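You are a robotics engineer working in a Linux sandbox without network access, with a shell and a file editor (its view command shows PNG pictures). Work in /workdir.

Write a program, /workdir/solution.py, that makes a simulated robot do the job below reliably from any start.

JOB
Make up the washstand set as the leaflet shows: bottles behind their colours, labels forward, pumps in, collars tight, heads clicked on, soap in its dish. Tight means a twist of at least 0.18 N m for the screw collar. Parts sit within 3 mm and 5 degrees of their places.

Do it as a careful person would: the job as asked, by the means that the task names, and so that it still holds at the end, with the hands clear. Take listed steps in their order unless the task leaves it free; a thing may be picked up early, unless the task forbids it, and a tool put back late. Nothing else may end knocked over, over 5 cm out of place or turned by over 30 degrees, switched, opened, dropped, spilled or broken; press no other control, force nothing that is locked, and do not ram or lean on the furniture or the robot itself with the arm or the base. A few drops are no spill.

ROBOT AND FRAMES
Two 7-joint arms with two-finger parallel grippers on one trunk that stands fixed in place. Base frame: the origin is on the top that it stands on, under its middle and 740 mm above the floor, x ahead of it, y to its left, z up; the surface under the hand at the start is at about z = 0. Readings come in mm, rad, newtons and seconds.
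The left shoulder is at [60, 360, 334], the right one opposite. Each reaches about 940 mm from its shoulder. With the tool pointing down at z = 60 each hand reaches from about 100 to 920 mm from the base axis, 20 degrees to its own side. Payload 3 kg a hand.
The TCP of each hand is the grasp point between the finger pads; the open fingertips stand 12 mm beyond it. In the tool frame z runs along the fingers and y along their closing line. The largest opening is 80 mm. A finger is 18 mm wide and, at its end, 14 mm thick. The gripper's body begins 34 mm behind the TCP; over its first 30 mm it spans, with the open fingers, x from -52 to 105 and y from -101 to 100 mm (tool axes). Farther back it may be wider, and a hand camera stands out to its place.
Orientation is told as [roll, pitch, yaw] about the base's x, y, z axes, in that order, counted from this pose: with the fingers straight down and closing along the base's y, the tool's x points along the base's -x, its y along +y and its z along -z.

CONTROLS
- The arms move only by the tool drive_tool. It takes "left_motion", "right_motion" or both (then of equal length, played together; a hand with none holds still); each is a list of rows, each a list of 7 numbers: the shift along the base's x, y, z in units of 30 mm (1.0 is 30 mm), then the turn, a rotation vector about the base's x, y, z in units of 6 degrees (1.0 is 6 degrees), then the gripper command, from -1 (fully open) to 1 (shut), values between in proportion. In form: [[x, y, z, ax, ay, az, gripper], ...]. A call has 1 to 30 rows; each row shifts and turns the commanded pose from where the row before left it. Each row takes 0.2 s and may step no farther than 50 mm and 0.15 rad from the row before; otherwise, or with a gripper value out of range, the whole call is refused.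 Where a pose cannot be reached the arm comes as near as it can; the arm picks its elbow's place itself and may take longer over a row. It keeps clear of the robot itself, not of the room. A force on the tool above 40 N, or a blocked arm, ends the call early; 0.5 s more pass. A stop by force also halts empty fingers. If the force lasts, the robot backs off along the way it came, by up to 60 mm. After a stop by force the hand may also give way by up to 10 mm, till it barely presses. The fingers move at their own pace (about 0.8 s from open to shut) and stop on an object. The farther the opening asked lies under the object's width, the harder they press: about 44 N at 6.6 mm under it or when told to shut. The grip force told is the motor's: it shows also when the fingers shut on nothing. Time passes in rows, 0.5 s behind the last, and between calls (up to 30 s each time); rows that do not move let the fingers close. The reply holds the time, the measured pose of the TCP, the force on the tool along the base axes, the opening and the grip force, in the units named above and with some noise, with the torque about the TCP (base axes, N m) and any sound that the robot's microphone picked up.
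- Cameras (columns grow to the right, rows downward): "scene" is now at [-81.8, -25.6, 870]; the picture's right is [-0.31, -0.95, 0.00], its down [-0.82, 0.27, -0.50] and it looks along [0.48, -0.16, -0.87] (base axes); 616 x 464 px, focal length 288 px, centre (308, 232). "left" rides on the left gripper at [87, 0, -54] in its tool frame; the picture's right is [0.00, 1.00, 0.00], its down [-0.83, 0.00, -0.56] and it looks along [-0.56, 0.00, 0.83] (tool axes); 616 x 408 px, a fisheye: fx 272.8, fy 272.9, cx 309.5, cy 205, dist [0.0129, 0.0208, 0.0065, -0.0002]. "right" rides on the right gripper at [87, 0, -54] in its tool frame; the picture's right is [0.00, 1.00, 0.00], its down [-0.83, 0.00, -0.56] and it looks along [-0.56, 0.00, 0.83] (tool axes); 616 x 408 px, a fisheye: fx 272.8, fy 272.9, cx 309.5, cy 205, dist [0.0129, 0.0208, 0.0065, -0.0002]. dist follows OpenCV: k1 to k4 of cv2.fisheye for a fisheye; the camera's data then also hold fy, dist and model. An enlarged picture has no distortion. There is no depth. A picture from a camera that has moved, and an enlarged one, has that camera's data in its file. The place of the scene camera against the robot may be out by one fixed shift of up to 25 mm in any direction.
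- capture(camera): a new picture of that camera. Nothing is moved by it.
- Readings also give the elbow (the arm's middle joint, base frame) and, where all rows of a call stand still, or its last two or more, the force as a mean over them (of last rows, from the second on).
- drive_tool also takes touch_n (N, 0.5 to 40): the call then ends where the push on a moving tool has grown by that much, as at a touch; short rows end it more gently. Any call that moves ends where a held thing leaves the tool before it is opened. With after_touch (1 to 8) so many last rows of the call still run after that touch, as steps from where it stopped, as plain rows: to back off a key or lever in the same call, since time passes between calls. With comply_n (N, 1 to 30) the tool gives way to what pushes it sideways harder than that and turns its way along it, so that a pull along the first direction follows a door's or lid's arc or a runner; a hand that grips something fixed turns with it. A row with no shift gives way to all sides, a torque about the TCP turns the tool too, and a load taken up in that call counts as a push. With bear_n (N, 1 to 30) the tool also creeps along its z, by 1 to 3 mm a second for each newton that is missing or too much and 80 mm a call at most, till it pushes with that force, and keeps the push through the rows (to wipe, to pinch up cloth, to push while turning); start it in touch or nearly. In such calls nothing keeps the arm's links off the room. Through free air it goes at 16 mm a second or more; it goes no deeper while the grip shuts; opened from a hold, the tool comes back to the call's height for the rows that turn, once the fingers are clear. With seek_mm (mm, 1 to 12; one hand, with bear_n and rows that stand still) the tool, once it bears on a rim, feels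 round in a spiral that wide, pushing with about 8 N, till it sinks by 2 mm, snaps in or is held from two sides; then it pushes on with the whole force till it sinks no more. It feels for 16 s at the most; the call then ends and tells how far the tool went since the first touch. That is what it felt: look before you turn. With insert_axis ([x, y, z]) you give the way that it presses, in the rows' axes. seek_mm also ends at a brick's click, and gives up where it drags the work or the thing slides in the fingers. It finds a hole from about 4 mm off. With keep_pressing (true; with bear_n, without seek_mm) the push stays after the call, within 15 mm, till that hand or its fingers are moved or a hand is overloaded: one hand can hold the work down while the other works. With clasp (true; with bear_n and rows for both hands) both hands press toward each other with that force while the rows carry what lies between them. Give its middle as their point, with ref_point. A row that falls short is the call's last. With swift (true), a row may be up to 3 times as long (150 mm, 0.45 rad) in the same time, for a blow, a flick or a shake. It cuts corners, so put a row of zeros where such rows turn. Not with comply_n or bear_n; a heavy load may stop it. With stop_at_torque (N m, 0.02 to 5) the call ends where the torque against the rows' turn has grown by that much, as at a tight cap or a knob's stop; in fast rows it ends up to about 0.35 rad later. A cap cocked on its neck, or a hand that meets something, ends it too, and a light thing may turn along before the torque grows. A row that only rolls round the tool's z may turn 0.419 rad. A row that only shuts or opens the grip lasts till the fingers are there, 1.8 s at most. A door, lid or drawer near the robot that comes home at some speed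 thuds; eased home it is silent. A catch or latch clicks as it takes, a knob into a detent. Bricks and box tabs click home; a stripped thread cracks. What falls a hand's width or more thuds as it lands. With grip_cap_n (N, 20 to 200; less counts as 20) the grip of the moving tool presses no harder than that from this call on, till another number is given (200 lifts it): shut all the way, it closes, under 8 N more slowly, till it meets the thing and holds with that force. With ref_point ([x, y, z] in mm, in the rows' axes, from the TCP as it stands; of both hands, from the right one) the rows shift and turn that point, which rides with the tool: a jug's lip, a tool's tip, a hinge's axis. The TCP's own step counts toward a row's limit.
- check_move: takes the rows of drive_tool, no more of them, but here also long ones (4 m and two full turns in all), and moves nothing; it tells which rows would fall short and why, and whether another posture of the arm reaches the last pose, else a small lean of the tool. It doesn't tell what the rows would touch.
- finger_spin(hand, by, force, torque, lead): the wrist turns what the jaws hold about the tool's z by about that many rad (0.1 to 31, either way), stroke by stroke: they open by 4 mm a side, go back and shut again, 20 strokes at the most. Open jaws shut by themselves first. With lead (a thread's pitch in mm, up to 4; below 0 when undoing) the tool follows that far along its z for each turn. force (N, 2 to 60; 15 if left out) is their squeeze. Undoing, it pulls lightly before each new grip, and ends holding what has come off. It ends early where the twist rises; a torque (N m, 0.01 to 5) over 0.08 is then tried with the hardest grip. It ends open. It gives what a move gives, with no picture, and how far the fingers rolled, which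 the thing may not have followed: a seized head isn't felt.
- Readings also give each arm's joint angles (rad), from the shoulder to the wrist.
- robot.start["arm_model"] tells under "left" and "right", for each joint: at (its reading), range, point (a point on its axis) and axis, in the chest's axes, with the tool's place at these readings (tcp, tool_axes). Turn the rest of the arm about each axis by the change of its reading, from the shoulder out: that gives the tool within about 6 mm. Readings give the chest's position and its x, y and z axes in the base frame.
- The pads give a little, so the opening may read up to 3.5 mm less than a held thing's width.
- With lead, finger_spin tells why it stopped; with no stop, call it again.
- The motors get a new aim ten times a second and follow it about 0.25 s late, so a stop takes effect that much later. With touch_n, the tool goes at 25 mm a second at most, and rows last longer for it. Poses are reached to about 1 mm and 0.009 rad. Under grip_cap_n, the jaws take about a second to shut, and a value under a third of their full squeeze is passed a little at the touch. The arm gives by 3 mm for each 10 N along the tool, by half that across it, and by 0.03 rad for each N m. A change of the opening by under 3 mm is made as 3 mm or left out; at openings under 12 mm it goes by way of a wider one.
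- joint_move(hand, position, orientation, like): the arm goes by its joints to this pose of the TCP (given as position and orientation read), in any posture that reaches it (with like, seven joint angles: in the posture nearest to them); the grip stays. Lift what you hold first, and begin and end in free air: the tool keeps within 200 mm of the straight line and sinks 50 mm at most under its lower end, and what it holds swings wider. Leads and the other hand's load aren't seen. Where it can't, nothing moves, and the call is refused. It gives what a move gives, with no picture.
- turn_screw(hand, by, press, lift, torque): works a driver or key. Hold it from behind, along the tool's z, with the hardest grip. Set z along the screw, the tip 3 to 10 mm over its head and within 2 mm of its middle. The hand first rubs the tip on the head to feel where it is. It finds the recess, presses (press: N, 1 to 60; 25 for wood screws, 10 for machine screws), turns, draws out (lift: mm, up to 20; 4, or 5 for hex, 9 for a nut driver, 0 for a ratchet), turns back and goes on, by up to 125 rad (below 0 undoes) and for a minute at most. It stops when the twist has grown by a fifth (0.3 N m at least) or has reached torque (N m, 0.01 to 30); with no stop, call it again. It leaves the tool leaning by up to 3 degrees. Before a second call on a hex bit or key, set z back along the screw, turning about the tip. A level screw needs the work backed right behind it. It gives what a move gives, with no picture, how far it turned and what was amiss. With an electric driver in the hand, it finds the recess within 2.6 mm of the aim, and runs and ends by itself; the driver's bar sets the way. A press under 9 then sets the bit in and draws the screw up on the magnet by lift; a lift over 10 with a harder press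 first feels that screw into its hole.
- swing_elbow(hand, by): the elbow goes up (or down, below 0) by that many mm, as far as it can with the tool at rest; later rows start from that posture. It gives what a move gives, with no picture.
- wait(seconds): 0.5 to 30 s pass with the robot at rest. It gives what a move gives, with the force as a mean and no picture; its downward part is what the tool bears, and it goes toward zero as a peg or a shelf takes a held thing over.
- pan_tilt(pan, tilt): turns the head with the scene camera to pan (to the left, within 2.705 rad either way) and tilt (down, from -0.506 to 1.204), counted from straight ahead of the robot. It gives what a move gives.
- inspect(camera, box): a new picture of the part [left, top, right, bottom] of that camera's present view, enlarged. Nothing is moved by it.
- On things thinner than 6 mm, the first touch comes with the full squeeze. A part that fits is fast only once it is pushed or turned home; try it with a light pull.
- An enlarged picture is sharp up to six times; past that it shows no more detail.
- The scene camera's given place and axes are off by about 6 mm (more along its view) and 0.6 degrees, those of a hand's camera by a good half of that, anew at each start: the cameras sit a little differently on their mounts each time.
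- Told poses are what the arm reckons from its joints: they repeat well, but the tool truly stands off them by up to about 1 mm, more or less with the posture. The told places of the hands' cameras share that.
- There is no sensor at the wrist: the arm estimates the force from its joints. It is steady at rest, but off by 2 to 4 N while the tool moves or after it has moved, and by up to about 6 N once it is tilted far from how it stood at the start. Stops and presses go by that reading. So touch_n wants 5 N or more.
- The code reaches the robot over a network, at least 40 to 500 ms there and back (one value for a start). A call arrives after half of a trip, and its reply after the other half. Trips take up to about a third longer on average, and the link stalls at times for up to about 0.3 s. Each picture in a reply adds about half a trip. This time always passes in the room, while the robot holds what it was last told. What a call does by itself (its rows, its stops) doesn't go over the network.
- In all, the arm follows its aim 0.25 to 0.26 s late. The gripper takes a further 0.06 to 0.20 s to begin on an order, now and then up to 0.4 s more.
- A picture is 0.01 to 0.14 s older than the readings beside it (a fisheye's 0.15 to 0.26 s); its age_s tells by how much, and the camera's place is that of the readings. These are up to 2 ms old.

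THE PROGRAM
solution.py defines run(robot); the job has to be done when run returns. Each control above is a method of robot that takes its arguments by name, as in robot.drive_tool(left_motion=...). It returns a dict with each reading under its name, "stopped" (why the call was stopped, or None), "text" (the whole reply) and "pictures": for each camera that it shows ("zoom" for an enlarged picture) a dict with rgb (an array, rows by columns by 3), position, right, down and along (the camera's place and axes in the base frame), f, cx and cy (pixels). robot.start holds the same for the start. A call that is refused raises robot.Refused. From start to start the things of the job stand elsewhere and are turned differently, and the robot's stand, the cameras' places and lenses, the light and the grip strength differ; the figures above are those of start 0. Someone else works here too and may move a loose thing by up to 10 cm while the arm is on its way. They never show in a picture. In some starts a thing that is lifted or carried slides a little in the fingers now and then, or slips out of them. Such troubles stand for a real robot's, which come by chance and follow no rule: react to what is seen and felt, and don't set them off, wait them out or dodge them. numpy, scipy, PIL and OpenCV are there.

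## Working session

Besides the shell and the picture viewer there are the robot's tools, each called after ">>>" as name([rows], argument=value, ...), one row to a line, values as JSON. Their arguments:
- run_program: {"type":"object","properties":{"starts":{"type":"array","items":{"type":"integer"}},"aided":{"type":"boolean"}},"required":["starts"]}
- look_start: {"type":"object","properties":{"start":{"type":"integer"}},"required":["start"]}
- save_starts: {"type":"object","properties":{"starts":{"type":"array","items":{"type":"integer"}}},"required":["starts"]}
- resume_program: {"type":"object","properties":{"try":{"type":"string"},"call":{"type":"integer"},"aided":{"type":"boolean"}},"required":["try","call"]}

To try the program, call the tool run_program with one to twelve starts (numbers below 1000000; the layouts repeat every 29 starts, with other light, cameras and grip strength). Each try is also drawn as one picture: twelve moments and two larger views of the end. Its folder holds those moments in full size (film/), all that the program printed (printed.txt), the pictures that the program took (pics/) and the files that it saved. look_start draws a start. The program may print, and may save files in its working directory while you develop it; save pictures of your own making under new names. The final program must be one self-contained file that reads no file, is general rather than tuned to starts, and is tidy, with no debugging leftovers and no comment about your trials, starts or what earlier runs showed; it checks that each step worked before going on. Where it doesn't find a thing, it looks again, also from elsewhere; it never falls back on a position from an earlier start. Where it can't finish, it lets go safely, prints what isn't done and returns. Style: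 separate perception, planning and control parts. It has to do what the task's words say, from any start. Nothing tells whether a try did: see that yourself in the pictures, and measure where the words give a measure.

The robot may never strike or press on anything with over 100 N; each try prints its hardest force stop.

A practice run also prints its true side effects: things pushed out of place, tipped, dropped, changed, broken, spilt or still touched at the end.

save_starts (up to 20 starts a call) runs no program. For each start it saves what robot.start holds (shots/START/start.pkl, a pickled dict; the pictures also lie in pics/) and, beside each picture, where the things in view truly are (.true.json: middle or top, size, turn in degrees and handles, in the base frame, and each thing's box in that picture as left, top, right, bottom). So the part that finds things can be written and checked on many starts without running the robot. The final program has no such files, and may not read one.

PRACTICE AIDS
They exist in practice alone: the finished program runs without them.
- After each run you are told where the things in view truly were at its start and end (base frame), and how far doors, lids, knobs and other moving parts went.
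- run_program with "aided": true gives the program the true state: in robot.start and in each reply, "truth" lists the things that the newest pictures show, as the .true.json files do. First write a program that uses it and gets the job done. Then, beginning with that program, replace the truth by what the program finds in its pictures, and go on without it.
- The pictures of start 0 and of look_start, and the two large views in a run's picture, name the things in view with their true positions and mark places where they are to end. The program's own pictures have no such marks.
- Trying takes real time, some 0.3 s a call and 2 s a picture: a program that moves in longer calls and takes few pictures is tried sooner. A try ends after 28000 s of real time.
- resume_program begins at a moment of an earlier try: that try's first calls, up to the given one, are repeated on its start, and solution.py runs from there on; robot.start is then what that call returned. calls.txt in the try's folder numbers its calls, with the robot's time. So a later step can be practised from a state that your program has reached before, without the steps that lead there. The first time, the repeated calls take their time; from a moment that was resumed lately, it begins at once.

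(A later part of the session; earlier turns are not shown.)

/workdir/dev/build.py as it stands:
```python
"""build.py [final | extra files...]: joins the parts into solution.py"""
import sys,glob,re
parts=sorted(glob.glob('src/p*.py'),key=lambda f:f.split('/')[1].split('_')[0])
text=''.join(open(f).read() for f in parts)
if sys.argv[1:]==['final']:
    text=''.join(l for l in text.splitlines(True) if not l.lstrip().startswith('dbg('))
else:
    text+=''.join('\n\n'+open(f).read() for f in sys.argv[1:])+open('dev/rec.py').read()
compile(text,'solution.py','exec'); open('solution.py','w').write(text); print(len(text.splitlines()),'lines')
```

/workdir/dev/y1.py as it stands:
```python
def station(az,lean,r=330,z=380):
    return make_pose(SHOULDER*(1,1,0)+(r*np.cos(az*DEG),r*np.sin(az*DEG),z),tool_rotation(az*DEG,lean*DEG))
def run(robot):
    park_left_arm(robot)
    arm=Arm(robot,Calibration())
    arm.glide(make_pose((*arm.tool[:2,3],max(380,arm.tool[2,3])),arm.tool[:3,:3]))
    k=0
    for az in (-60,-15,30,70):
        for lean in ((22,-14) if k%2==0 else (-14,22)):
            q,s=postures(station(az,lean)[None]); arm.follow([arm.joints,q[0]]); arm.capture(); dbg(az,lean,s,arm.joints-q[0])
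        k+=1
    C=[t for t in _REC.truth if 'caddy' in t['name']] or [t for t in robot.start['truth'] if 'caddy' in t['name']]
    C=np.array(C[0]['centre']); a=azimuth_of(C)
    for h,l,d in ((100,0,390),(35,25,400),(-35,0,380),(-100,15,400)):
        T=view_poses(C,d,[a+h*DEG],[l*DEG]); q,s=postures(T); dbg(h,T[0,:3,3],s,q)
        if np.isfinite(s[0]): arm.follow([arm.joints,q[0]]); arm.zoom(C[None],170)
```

View /workdir/tmp/a.png

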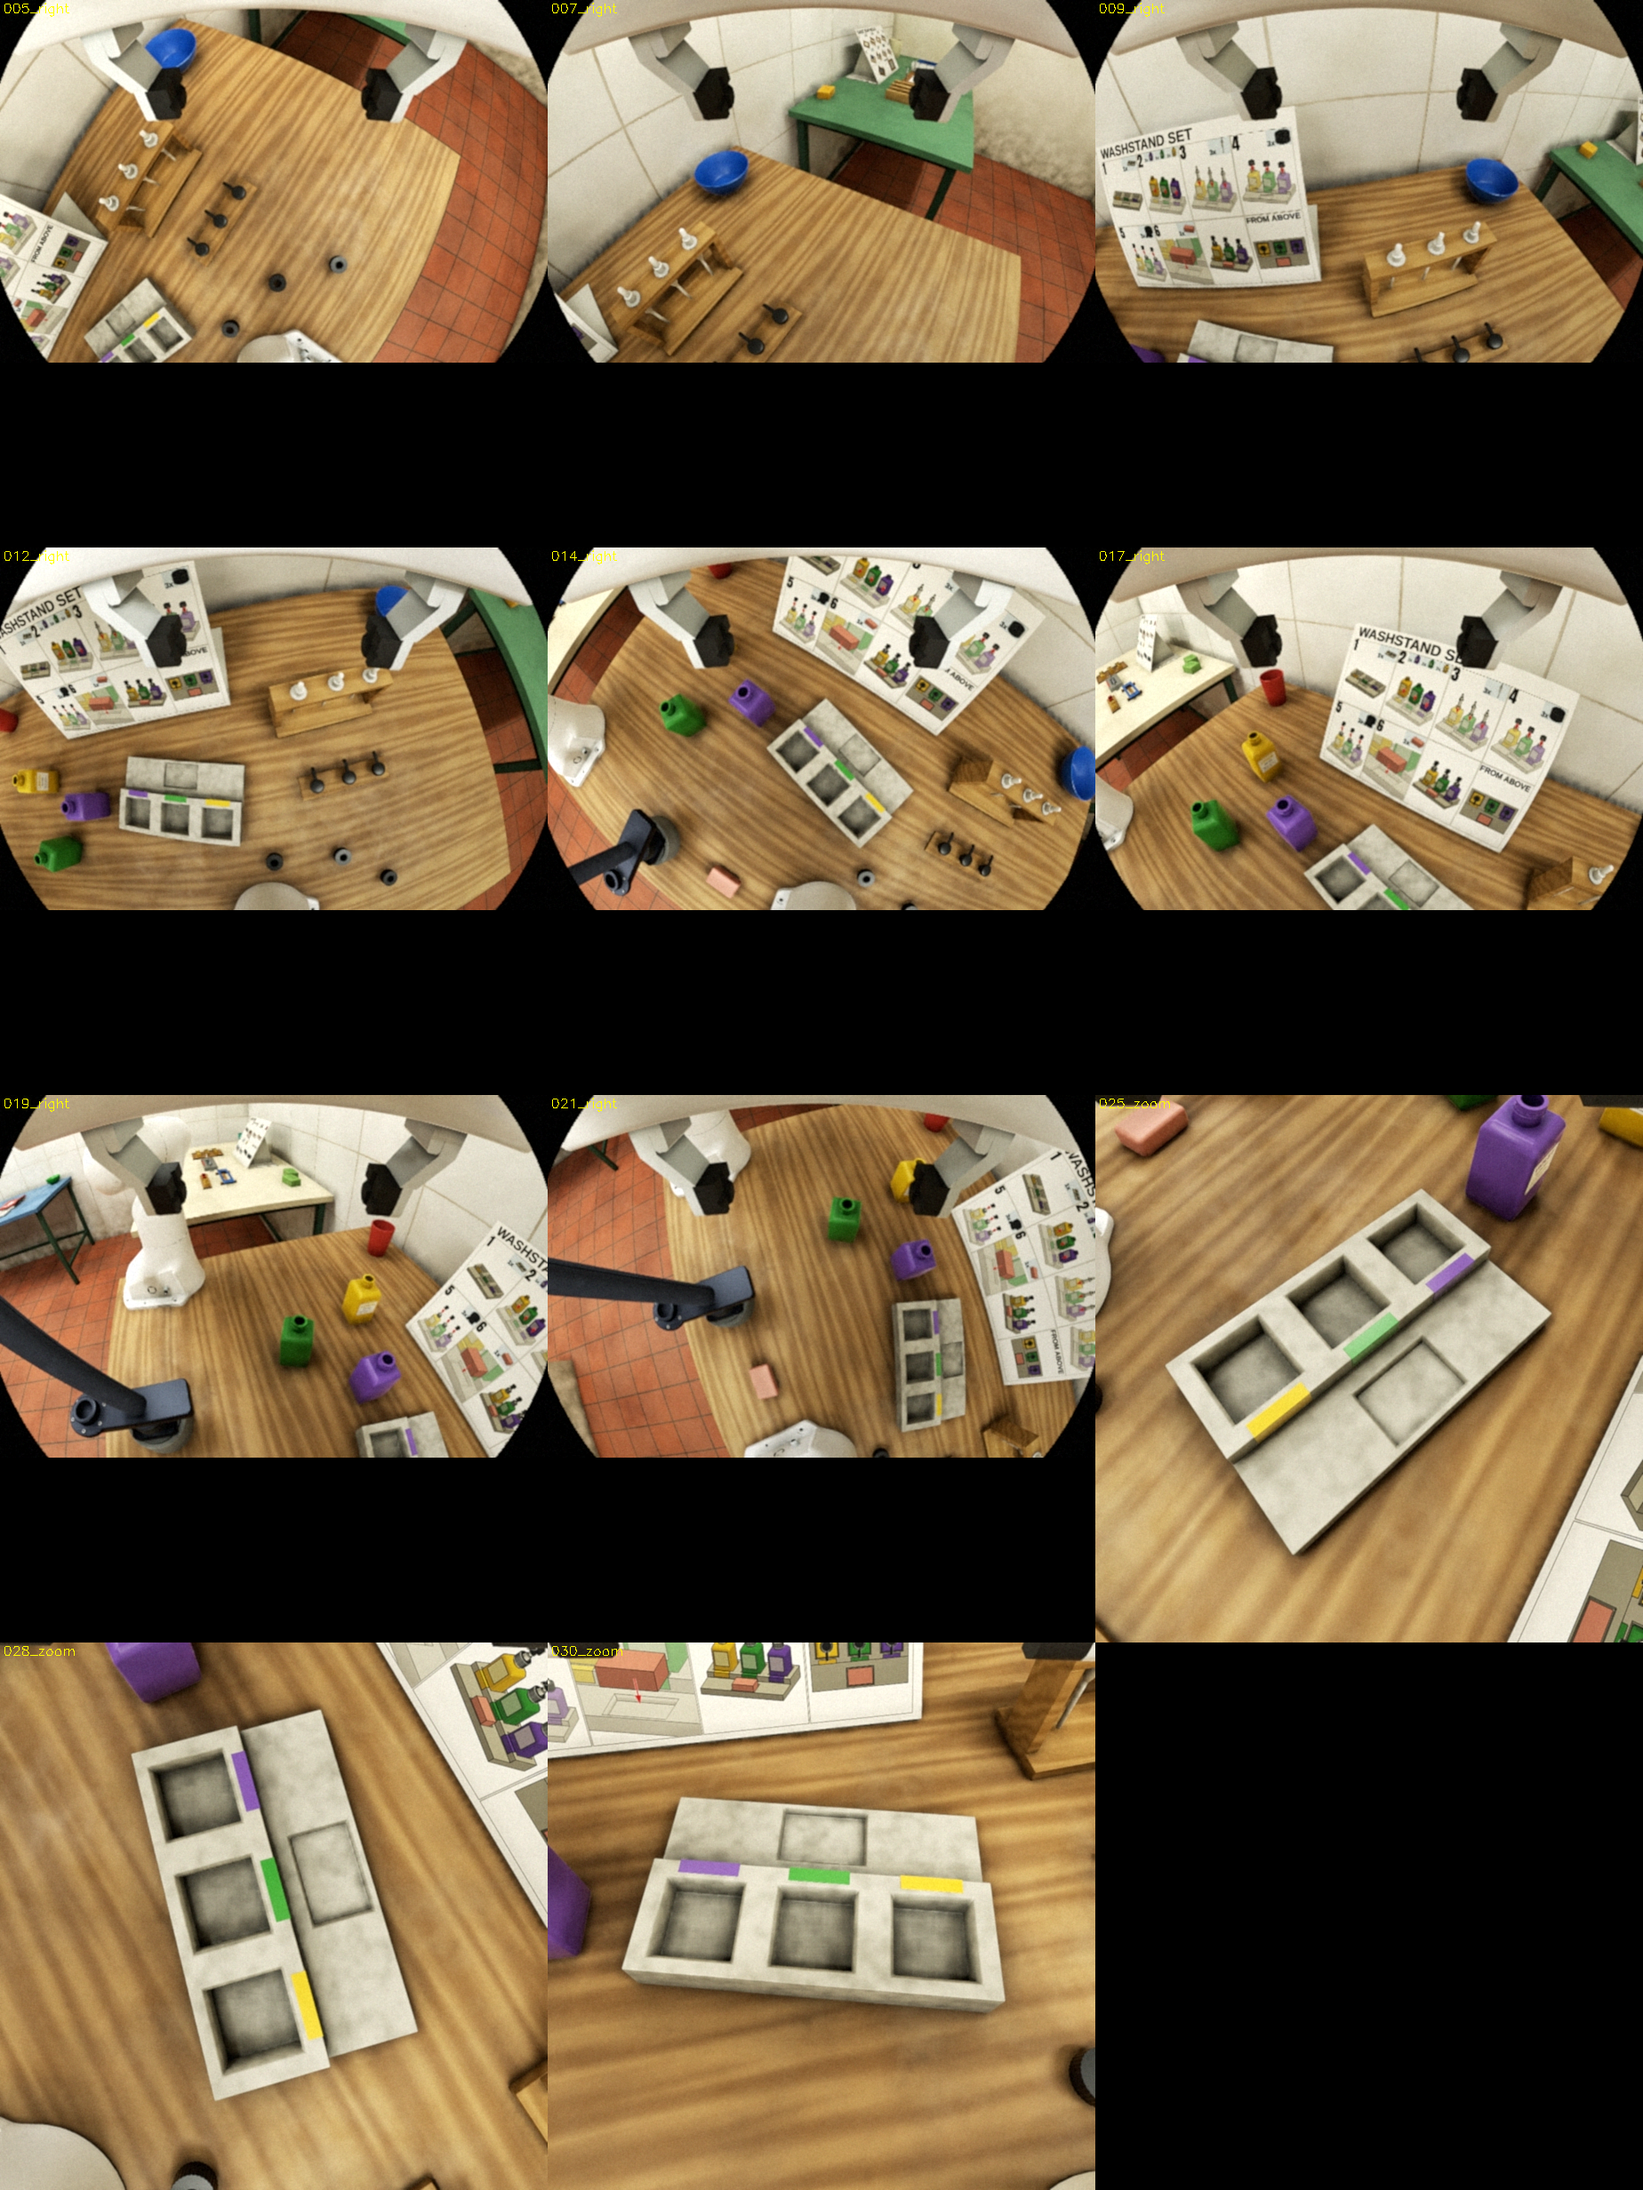

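```bash
cd /workdir; sed -i 's/((22,-14) if k%2==0 else (-14,22))/((21,2) if k%2==0 else (2,21))/; s/(-60,-15,30,70)/(-62,-18,26,70)/' dev/y1.py; sed -i 's/; dbg(az,lean,s,arm.joints-q\[0\])//; s/; dbg(h,T\[0,:3,3\],s,q)//' dev/y1.py; python3 dev/build.py dev/y1.py
```

```text
956 lines
```

>>> run_program(starts=[0,1,2,3,4,5,6,7,8,9], aided=true)

```text
start 0: the program ran to its end; ended at 34 s after 27 calls; force stops 0; side effects: none; picture: runs/010_start0/film.png
truly, at the start (base frame, mm): cement caddy middle [432.0, -274.0, 18.0], turned 50.0 degrees; yellow pump bottle middle [255.0, 68.0, 57.0], turned 28.0 degrees; pump insert middle [614.0, -295.0, 89.0], turned -46.0 degrees; green pump bottle middle [140.0, 29.0, 57.0], turned -28.0 degrees; pump insert middle [656.0, -338.0, 89.0], turned -46.0 degrees; purple pump bottle middle [329.0, -16.0, 57.0], turned -161.0 degrees; pump insert middle [698.0, -381.0, 89.0], turned -46.0 degrees; pink soap cake middle [115.0, -130.0, 12.0], turned 127.0 degrees; screw collar middle [402.0, -482.0, 9.0], turned -61.0 degrees; pump head middle [535.0, -356.0, 20.0], turned 24.0 degrees; screw collar middle [458.0, -516.0, 9.0], turned -18.0 degrees; pump head middle [583.0, -405.0, 20.0], turned 138.0 degrees; screw collar middle [487.0, -596.0, 9.0], turned -19.0 degrees; pump head middle [629.0, -447.0, 20.0], turned 138.0 degrees; washstand set leaflet middle [560.0, 8.0, 133.0], turned -51.0 degrees; peg board middle [575.0, -414.0, 8.0], turned -42.0 degrees
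truly, at the end (base frame, mm): cement caddy middle [432.0, -274.0, 18.0], turned 50.0 degrees; yellow pump bottle middle [255.0, 68.0, 57.0], turned 28.0 degrees; pump insert middle [614.0, -295.0, 89.0], turned -46.0 degrees; green pump bottle middle [140.0, 29.0, 57.0], turned -28.0 degrees; pump insert middle [656.0, -338.0, 89.0], turned -46.0 degrees; purple pump bottle middle [329.0, -16.0, 57.0], turned -161.0 degrees; pump insert middle [698.0, -381.0, 89.0], turned -46.0 degrees; pink soap cake middle [115.0, -130.0, 12.0], turned 127.0 degrees; screw collar middle [402.0, -482.0, 9.0], turned -61.0 degrees; pump head middle [535.0, -356.0, 20.0], turned 24.0 degrees; screw collar middle [458.0, -516.0, 9.0], turned -18.0 degrees; pump head middle [583.0, -405.0, 20.0], turned 138.0 degrees; screw collar middle [487.0, -596.0, 9.0], turned -19.0 degrees; pump head middle [629.0, -447.0, 20.0], turned 138.0 degrees; pump stand middle [656.0, -338.0, 62.0], turned -46.0 degrees; peg board middle [575.0, -414.0, 8.0], turned -42.0 degrees
calls 27 pictures 12 cpu 0

start 1: the program ran to its end; ended at 32 s after 27 calls; force stops 0; side effects: none; picture: runs/010_start1/film.png
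truly, at the start (base frame, mm): cement caddy middle [378.0, -187.0, 18.0], turned 27.0 degrees; yellow pump bottle middle [247.0, 101.0, 57.0], turned -62.0 degrees; pump insert middle [612.0, -267.0, 89.0], turned -35.0 degrees; green pump bottle middle [156.0, -37.0, 57.0], turned -53.0 degrees; pump insert middle [661.0, -301.0, 89.0], turned -35.0 degrees; purple pump bottle middle [189.0, -136.0, 57.0], turned -20.0 degrees; pump insert middle [710.0, -336.0, 89.0], turned -35.0 degrees; pink soap cake middle [320.0, 25.0, 12.0], turned 50.0 degrees; screw collar middle [313.0, -449.0, 9.0], turned -108.0 degrees; pump head middle [528.0, -325.0, 20.0], turned 131.0 degrees; screw collar middle [392.0, -540.0, 9.0], turned -61.0 degrees; pump head middle [569.0, -371.0, 20.0], turned 131.0 degrees; screw collar middle [539.0, -556.0, 9.0], turned -19.0 degrees; pump head middle [610.0, -418.0, 20.0], turned 131.0 degrees; washstand set leaflet middle [590.0, 36.0, 133.0], turned -41.0 degrees; peg board middle [560.0, -379.0, 8.0], turned -49.0 degrees
truly, at the end (base frame, mm): cement caddy middle [378.0, -187.0, 18.0], turned 27.0 degrees; yellow pump bottle middle [247.0, 101.0, 57.0], turned -62.0 degrees; pump insert middle [612.0, -267.0, 89.0], turned -35.0 degrees; green pump bottle middle [156.0, -37.0, 57.0], turned -53.0 degrees; pump insert middle [661.0, -301.0, 89.0], turned -35.0 degrees; purple pump bottle middle [189.0, -136.0, 57.0], turned -20.0 degrees; pump insert middle [710.0, -336.0, 89.0], turned -35.0 degrees; pink soap cake middle [320.0, 25.0, 12.0], turned 50.0 degrees; screw collar middle [313.0, -449.0, 9.0], turned -108.0 degrees; pump head middle [528.0, -325.0, 20.0], turned 131.0 degrees; screw collar middle [392.0,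 -540.0, 9.0], turned -61.0 degrees; pump head middle [569.0, -371.0, 20.0], turned 131.0 degrees; screw collar middle [539.0, -556.0, 9.0], turned -19.0 degrees; pump head middle [610.0, -418.0, 20.0], turned 131.0 degrees; washstand set leaflet middle [590.0, 36.0, 133.0], turned -41.0 degrees; pump stand middle [661.0, -301.0, 62.0], turned -35.0 degrees
calls 27 pictures 12 cpu 0

start 2: the program ran to its end; ended at 39 s after 27 calls; force stops 0; side effects: none; picture: runs/010_start2/film.png
truly, at the start (base frame, mm): cement caddy middle [397.0, -240.0, 18.0], turned -176.0 degrees; yellow pump bottle middle [214.0, 63.0, 57.0], turned -174.0 degrees; pump insert middle [647.0, -322.0, 89.0], turned -51.0 degrees; green pump bottle middle [101.0, -58.0, 57.0], turned 8.0 degrees; pump insert middle [685.0, -368.0, 89.0], turned -51.0 degrees; purple pump bottle middle [357.0, 0.0, 57.0], turned -139.0 degrees; pump insert middle [723.0, -414.0, 89.0], turned -51.0 degrees; pink soap cake middle [170.0, -133.0, 12.0], turned -139.0 degrees; screw collar middle [331.0, -430.0, 9.0], turned -67.0 degrees; pump head middle [551.0, -377.0, 20.0], turned 135.0 degrees; screw collar middle [523.0, -485.0, 9.0], turned -28.0 degrees; pump head middle [595.0, -421.0, 20.0], turned 135.0 degrees; screw collar middle [426.0, -549.0, 9.0], turned -28.0 degrees; pump head middle [639.0, -464.0, 20.0], turned 135.0 degrees; washstand set leaflet middle [607.0, 13.0, 133.0], turned -42.0 degrees; peg board middle [587.0, -429.0, 8.0], turned -45.0 degrees
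truly, at the end (base frame, mm): cement caddy middle [397.0, -240.0, 18.0], turned -176.0 degrees; yellow pump bottle middle [214.0, 63.0, 57.0], turned -174.0 degrees; pump insert middle [647.0, -322.0, 89.0], turned -51.0 degrees; green pump bottle middle [101.0, -58.0, 57.0], turned 8.0 degrees; pump insert middle [685.0, -368.0, 89.0], turned -51.0 degrees; purple pump bottle middle [357.0, 0.0, 57.0], turned -139.0 degrees; pump insert middle [723.0, -414.0, 89.0], turned -51.0 degrees; pink soap cake middle [170.0, -133.0, 12.0], turned -139.0 degrees; screw collar middle [331.0, -430.0, 9.0], turned -67.0 degrees; pump head middle [551.0, -377.0, 20.0], turned 135.0 degrees; screw collar middle [523.0, -485.0, 9.0], turned -28.0 degrees; pump head middle [595.0, -421.0, 20.0], turned 135.0 degrees; screw collar middle [426.0, -549.0, 9.0], turned -28.0 degrees; pump head middle [639.0, -464.0, 20.0], turned 135.0 degrees; washstand set leaflet middle [607.0, 13.0, 133.0], turned -42.0 degrees; peg board middle [587.0, -429.0, 8.0], turned -45.0 degrees
calls 27 pictures 12 cpu 0

start 3: the program ran to its end; ended at 39 s after 26 calls; force stops 0; side effects: none; picture: runs/010_start3/film.png
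truly, at the start (base frame, mm): cement caddy middle [284.0, -171.0, 18.0], turned 164.0 degrees; yellow pump bottle middle [204.0, 154.0, 57.0], turned -43.0 degrees; pump insert middle [527.0, -245.0, 89.0], turned -32.0 degrees; green pump bottle middle [104.0, 84.0, 57.0], turned -64.0 degrees; pump insert middle [578.0, -277.0, 89.0], turned -32.0 degrees; purple pump bottle middle [302.0, 74.0, 57.0], turned 15.0 degrees; pump insert middle [629.0, -308.0, 89.0], turned -32.0 degrees; pink soap cake middle [396.0, -26.0, 12.0], turned 147.0 degrees; screw collar middle [375.0, -394.0, 9.0], turned -28.0 degrees; pump head middle [441.0, -300.0, 20.0], turned 134.0 degrees; screw collar middle [340.0, -472.0, 9.0], turned -48.0 degrees; pump head middle [484.0, -345.0, 20.0], turned 134.0 degrees; screw collar middle [435.0, -438.0, 9.0], turned -102.0 degrees; pump head middle [530.0, -396.0, 20.0], turned -35.0 degrees; washstand set leaflet middle [527.0, 77.0, 133.0], turned -48.0 degrees; pump stand middle [578.0, -277.0, 62.0], turned -32.0 degrees
truly, at the end (base frame, mm): cement caddy middle [284.0, -171.0, 18.0], turned 164.0 degrees; yellow pump bottle middle [204.0, 154.0, 57.0], turned -43.0 degrees; pump insert middle [527.0, -245.0, 89.0], turned -32.0 degrees; green pump bottle middle [104.0, 84.0, 57.0], turned -64.0 degrees; pump insert middle [578.0, -277.0, 89.0], turned -32.0 degrees; purple pump bottle middle [302.0, 74.0, 57.0], turned 15.0 degrees; pump insert middle [629.0, -308.0, 89.0], turned -32.0 degrees; pink soap cake middle [396.0, -26.0, 12.0], turned 147.0 degrees; screw collar middle [375.0, -394.0, 9.0], turned -28.0 degrees; pump head middle [441.0, -300.0, 20.0], turned 134.0 degrees; screw collar middle [340.0, -472.0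, 9.0], turned -48.0 degrees; pump head middle [484.0, -345.0, 20.0], turned 134.0 degrees; screw collar middle [435.0, -438.0, 9.0], turned -102.0 degrees; pump head middle [530.0, -396.0, 20.0], turned -35.0 degrees; peg board middle [475.0, -353.0, 8.0], turned -46.0 degrees; washstand set leaflet middle [527.0, 77.0, 133.0], turned -48.0 degrees
calls 26 pictures 12 cpu 0

start 4: the program ran to its end; ended at 37 s after 27 calls; force stops 0; side effects: none; picture: runs/010_start4/film.png
truly, at the start (base frame, mm): cement caddy middle [440.0, -195.0, 18.0], turned 178.0 degrees; yellow pump bottle middle [279.0, 30.0, 57.0], turned 137.0 degrees; pump insert middle [648.0, -320.0, 89.0], turned -57.0 degrees; green pump bottle middle [118.0, 23.0, 57.0], turned -15.0 degrees; pump insert middle [681.0, -371.0, 89.0], turned -57.0 degrees; purple pump bottle middle [207.0, -147.0, 57.0], turned 176.0 degrees; pump insert middle [714.0, -421.0, 89.0], turned -57.0 degrees; pink soap cake middle [321.0, -388.0, 12.0], turned 165.0 degrees; screw collar middle [444.0, -477.0, 9.0], turned -42.0 degrees; pump head middle [556.0, -424.0, 20.0], turned 166.0 degrees; screw collar middle [354.0, -480.0, 9.0], turned -43.0 degrees; pump head middle [599.0, -471.0, 20.0], turned -84.0 degrees; screw collar middle [503.0, -526.0, 9.0], turned -84.0 degrees; pump head middle [647.0, -507.0, 20.0], turned 132.0 degrees; washstand set leaflet middle [594.0, 47.0, 133.0], turned -45.0 degrees; peg board middle [597.0, -469.0, 8.0], turned -48.0 degrees
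truly, at the end (base frame, mm): cement caddy middle [440.0, -195.0, 18.0], turned 178.0 degrees; yellow pump bottle middle [279.0, 30.0, 57.0], turned 137.0 degrees; pump insert middle [648.0, -320.0, 89.0], turned -57.0 degrees; green pump bottle middle [118.0, 23.0, 57.0], turned -15.0 degrees; pump insert middle [681.0, -371.0, 89.0], turned -57.0 degrees; purple pump bottle middle [207.0, -147.0, 57.0], turned 176.0 degrees; pump insert middle [714.0, -421.0, 89.0], turned -57.0 degrees; pink soap cake middle [321.0, -388.0, 12.0], turned 165.0 degrees; screw collar middle [444.0, -477.0, 9.0], turned -42.0 degrees; pump head middle [556.0, -424.0, 20.0], turned 166.0 degrees; screw collar middle [354.0, -480.0, 9.0], turned -43.0 degrees; pump head middle [599.0, -471.0, 20.0], turned -84.0 degrees; screw collar middle [503.0, -526.0, 9.0], turned -84.0 degrees; pump head middle [647.0, -507.0, 20.0], turned 132.0 degrees; washstand set leaflet middle [594.0, 47.0, 133.0], turned -45.0 degrees; pump stand middle [681.0, -371.0, 62.0], turned -57.0 degrees
calls 27 pictures 12 cpu 0

start 5: the program ran to its end; ended at 32 s after 28 calls; force stops 0; side effects: none; picture: runs/010_start5/film.png
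truly, at the start (base frame, mm): cement caddy middle [383.0, -258.0, 18.0], turned 128.0 degrees; yellow pump bottle middle [162.0, -81.0, 57.0], turned -35.0 degrees; pump insert middle [639.0, -345.0, 89.0], turned -36.0 degrees; green pump bottle middle [100.0, -158.0, 57.0], turned -37.0 degrees; pump insert middle [687.0, -381.0, 89.0], turned -36.0 degrees; purple pump bottle middle [275.0, -95.0, 57.0], turned -54.0 degrees; pump insert middle [735.0, -417.0, 89.0], turned -36.0 degrees; pink soap cake middle [362.0, 103.0, 12.0], turned -155.0 degrees; screw collar middle [374.0, -486.0, 9.0], turned -25.0 degrees; pump head middle [572.0, -390.0, 20.0], turned 40.0 degrees; screw collar middle [498.0, -458.0, 9.0], turned 91.0 degrees; pump head middle [603.0, -454.0, 20.0], turned -134.0 degrees; screw collar middle [482.0, -569.0, 9.0], turned -14.0 degrees; pump head middle [654.0, -490.0, 20.0], turned 129.0 degrees; washstand set leaflet middle [609.0, -36.0, 133.0], turned -44.0 degrees; peg board middle [606.0, -449.0, 8.0], turned -51.0 degrees
truly, at the end (base frame, mm): cement caddy middle [383.0, -258.0, 18.0], turned 128.0 degrees; yellow pump bottle middle [162.0, -81.0, 57.0], turned -35.0 degrees; pump insert middle [639.0, -345.0, 89.0], turned -36.0 degrees; green pump bottle middle [100.0, -158.0, 57.0], turned -37.0 degrees; pump insert middle [687.0, -381.0, 89.0], turned -36.0 degrees; purple pump bottle middle [275.0, -95.0, 57.0], turned -54.0 degrees; pump insert middle [735.0, -417.0, 89.0], turned -36.0 degrees; pink soap cake middle [362.0, 103.0, 12.0], turned -155.0 degrees; screw collar middle [374.0, -486.0, 9.0], turned -25.0 degrees; pump head middle [572.0, -390.0, 20.0], turned 40.0 degrees; screw collar middle [498.0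, -458.0, 9.0], turned 91.0 degrees; pump head middle [603.0, -454.0, 20.0], turned -134.0 degrees; screw collar middle [482.0, -569.0, 9.0], turned -14.0 degrees; pump head middle [654.0, -490.0, 20.0], turned 129.0 degrees; washstand set leaflet middle [609.0, -36.0, 133.0], turned -44.0 degrees; pump stand middle [687.0, -381.0, 62.0], turned -36.0 degrees
calls 28 pictures 12 cpu 0

start 6: the program ran to its end; ended at 33 s after 26 calls; force stops 0; side effects: none; picture: runs/010_start6/film.png
truly, at the start (base frame, mm): cement caddy middle [366.0, -91.0, 18.0], turned -33.0 degrees; yellow pump bottle middle [243.0, 93.0, 57.0], turned 62.0 degrees; pump insert middle [570.0, -198.0, 89.0], turned -16.0 degrees; green pump bottle middle [75.0, 140.0, 57.0], turned -41.0 degrees; pump insert middle [627.0, -215.0, 89.0], turned -16.0 degrees; purple pump bottle middle [79.0, -70.0, 57.0], turned -57.0 degrees; pump insert middle [685.0, -231.0, 89.0], turned -16.0 degrees; pink soap cake middle [250.0, -175.0, 12.0], turned 130.0 degrees; screw collar middle [323.0, -281.0, 9.0], turned -73.0 degrees; pump head middle [497.0, -319.0, 20.0], turned 122.0 degrees; screw collar middle [385.0, -317.0, 9.0], turned -17.0 degrees; pump head middle [529.0, -372.0, 20.0], turned 122.0 degrees; screw collar middle [412.0, -504.0, 9.0], turned -46.0 degrees; pump head middle [562.0, -424.0, 20.0], turned 122.0 degrees; washstand set leaflet middle [485.0, 135.0, 133.0], turned -48.0 degrees; peg board middle [519.0, -378.0, 8.0], turned -58.0 degrees
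truly, at the end (base frame, mm): cement caddy middle [366.0, -91.0, 18.0], turned -33.0 degrees; yellow pump bottle middle [243.0, 93.0, 57.0], turned 62.0 degrees; pump insert middle [570.0, -198.0, 89.0], turned -16.0 degrees; green pump bottle middle [75.0, 140.0, 57.0], turned -41.0 degrees; pump insert middle [627.0, -215.0, 89.0], turned -16.0 degrees; purple pump bottle middle [79.0, -70.0, 57.0], turned -57.0 degrees; pump insert middle [685.0, -231.0, 89.0], turned -16.0 degrees; pink soap cake middle [250.0, -175.0, 12.0], turned 130.0 degrees; screw collar middle [323.0, -281.0, 9.0], turned -73.0 degrees; pump head middle [497.0, -319.0, 20.0], turned 122.0 degrees; screw collar middle [385.0, -317.0, 9.0], turned -17.0 degrees; pump head middle [529.0, -372.0, 20.0], turned 122.0 degrees; screw collar middle [412.0, -504.0, 9.0], turned -46.0 degrees; pump head middle [562.0, -424.0, 20.0], turned 122.0 degrees; washstand set leaflet middle [485.0, 135.0, 133.0], turned -48.0 degrees; pump stand middle [627.0, -215.0, 62.0], turned -16.0 degrees
calls 26 pictures 12 cpu 0

start 7: the program ran to its end; ended at 32 s after 26 calls; force stops 0; side effects: none; picture: runs/010_start7/film.png
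truly, at the start (base frame, mm): cement caddy middle [341.0, -159.0, 18.0], turned -139.0 degrees; yellow pump bottle middle [273.0, 32.0, 57.0], turned -23.0 degrees; pump insert middle [572.0, -248.0, 89.0], turned -52.0 degrees; green pump bottle middle [68.0, -128.0, 57.0], turned -15.0 degrees; pump insert middle [609.0, -295.0, 89.0], turned -52.0 degrees; purple pump bottle middle [217.0, -80.0, 57.0], turned -44.0 degrees; pump insert middle [646.0, -342.0, 89.0], turned -52.0 degrees; pink soap cake middle [419.0, -320.0, 12.0], turned 55.0 degrees; screw collar middle [379.0, -412.0, 9.0], turned -44.0 degrees; pump head middle [534.0, -399.0, 20.0], turned 135.0 degrees; screw collar middle [479.0, -355.0, 9.0], turned -6.0 degrees; pump head middle [577.0, -443.0, 20.0], turned 135.0 degrees; screw collar middle [415.0, -525.0, 9.0], turned -53.0 degrees; pump head middle [621.0, -487.0, 20.0], turned 135.0 degrees; washstand set leaflet middle [588.0, 50.0, 133.0], turned -41.0 degrees; pump stand middle [609.0, -295.0, 62.0], turned -52.0 degrees
truly, at the end (base frame, mm): cement caddy middle [341.0, -159.0, 18.0], turned -139.0 degrees; yellow pump bottle middle [273.0, 32.0, 57.0], turned -23.0 degrees; pump insert middle [572.0, -248.0, 89.0], turned -52.0 degrees; green pump bottle middle [68.0, -128.0, 57.0], turned -15.0 degrees; pump insert middle [609.0, -295.0, 89.0], turned -52.0 degrees; purple pump bottle middle [217.0, -80.0, 57.0], turned -44.0 degrees; pump insert middle [646.0, -342.0, 89.0], turned -52.0 degrees; pink soap cake middle [419.0, -320.0, 12.0], turned 55.0 degrees; screw collar middle [379.0, -412.0, 9.0], turned -44.0 degrees; pump head middle [534.0, -399.0, 20.0], turned 135.0 degrees; screw collar middle [479.0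, -355.0, 9.0], turned -6.0 degrees; pump head middle [577.0, -443.0, 20.0], turned 135.0 degrees; screw collar middle [415.0, -525.0, 9.0], turned -53.0 degrees; pump head middle [621.0, -487.0, 20.0], turned 135.0 degrees; washstand set leaflet middle [588.0, 50.0, 133.0], turned -41.0 degrees; pump stand middle [609.0, -295.0, 62.0], turned -52.0 degrees
calls 26 pictures 12 cpu 0

start 8: the program ran to its end; ended at 33 s after 28 calls; force stops 0; side effects: none; picture: runs/010_start8/film.png
truly, at the start (base frame, mm): cement caddy middle [399.0, -265.0, 18.0], turned 134.0 degrees; yellow pump bottle middle [165.0, 41.0, 57.0], turned -137.0 degrees; pump insert middle [642.0, -301.0, 89.0], turned -51.0 degrees; green pump bottle middle [189.0, -133.0, 57.0], turned 73.0 degrees; pump insert middle [680.0, -348.0, 89.0], turned -51.0 degrees; purple pump bottle middle [301.0, -38.0, 57.0], turned 81.0 degrees; pump insert middle [718.0, -394.0, 89.0], turned -51.0 degrees; pink soap cake middle [264.0, -430.0, 12.0], turned 133.0 degrees; screw collar middle [421.0, -468.0, 9.0], turned -28.0 degrees; pump head middle [556.0, -377.0, 20.0], turned 136.0 degrees; screw collar middle [475.0, -447.0, 9.0], turned -45.0 degrees; pump head middle [600.0, -420.0, 20.0], turned 136.0 degrees; screw collar middle [397.0, -523.0, 9.0], turned -52.0 degrees; pump head middle [560.0, -553.0, 12.0], turned -51.0 degrees; washstand set leaflet middle [519.0, 35.0, 133.0], turned -28.0 degrees; peg board middle [592.0, -428.0, 8.0], turned -44.0 degrees
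truly, at the end (base frame, mm): cement caddy middle [399.0, -265.0, 18.0], turned 134.0 degrees; yellow pump bottle middle [165.0, 41.0, 57.0], turned -137.0 degrees; pump insert middle [642.0, -301.0, 89.0], turned -51.0 degrees; green pump bottle middle [189.0, -133.0, 57.0], turned 73.0 degrees; pump insert middle [680.0, -348.0, 89.0], turned -51.0 degrees; purple pump bottle middle [301.0, -38.0, 57.0], turned 81.0 degrees; pump insert middle [718.0, -394.0, 89.0], turned -51.0 degrees; pink soap cake middle [264.0, -430.0, 12.0], turned 133.0 degrees; screw collar middle [421.0, -468.0, 9.0], turned -28.0 degrees; pump head middle [556.0, -377.0, 20.0], turned 136.0 degrees; screw collar middle [475.0, -447.0, 9.0], turned -45.0 degrees; pump head middle [600.0, -420.0, 20.0], turned 136.0 degrees; screw collar middle [397.0, -523.0, 9.0], turned -52.0 degrees; pump head middle [560.0, -553.0, 12.0], turned -51.0 degrees; washstand set leaflet middle [519.0, 35.0, 133.0], turned -28.0 degrees; pump stand middle [680.0, -348.0, 62.0], turned -51.0 degrees
calls 28 pictures 12 cpu 0

start 9: the program ran to its end; ended at 31 s after 27 calls; force stops 0; side effects: none; picture: runs/010_start9/film.png
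truly, at the start (base frame, mm): cement caddy middle [426.0, -170.0, 18.0], turned 45.0 degrees; yellow pump bottle middle [284.0, 53.0, 57.0], turned -33.0 degrees; pump insert middle [607.0, -298.0, 89.0], turned -51.0 degrees; green pump bottle middle [121.0, -74.0, 57.0], turned 163.0 degrees; pump insert middle [645.0, -345.0, 89.0], turned -51.0 degrees; purple pump bottle middle [270.0, -108.0, 57.0], turned 31.0 degrees; pump insert middle [683.0, -391.0, 89.0], turned -51.0 degrees; pink soap cake middle [206.0, -207.0, 12.0], turned 143.0 degrees; screw collar middle [379.0, -388.0, 9.0], turned -41.0 degrees; pump head middle [536.0, -396.0, 20.0], turned 139.0 degrees; screw collar middle [435.0, -417.0, 9.0], turned -62.0 degrees; pump head middle [583.0, -437.0, 20.0], turned 139.0 degrees; screw collar middle [528.0, -493.0, 9.0], turned -156.0 degrees; pump head middle [629.0, -478.0, 20.0], turned 139.0 degrees; washstand set leaflet middle [582.0, 26.0, 133.0], turned -48.0 degrees; peg board middle [575.0, -446.0, 8.0], turned -41.0 degrees
truly, at the end (base frame, mm): cement caddy middle [426.0, -170.0, 18.0], turned 45.0 degrees; yellow pump bottle middle [284.0, 53.0, 57.0], turned -33.0 degrees; pump insert middle [607.0, -298.0, 89.0], turned -51.0 degrees; green pump bottle middle [121.0, -74.0, 57.0], turned 163.0 degrees; pump insert middle [645.0, -345.0, 89.0], turned -51.0 degrees; purple pump bottle middle [270.0, -108.0, 57.0], turned 31.0 degrees; pump insert middle [683.0, -391.0, 89.0], turned -51.0 degrees; pink soap cake middle [206.0, -207.0, 12.0], turned 143.0 degrees; screw collar middle [379.0, -388.0, 9.0], turned -41.0 degrees; pump head middle [536.0, -396.0, 20.0], turned 139.0 degrees; screw collar middle [435.0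, -417.0, 9.0], turned -62.0 degrees; pump head middle [583.0, -437.0, 20.0], turned 139.0 degrees; screw collar middle [528.0, -493.0, 9.0], turned -156.0 degrees; pump head middle [629.0, -478.0, 20.0], turned 139.0 degrees; washstand set leaflet middle [582.0, 26.0, 133.0], turned -48.0 degrees; pump stand middle [645.0, -345.0, 62.0], turned -51.0 degrees
calls 27 pictures 12 cpu 0
```

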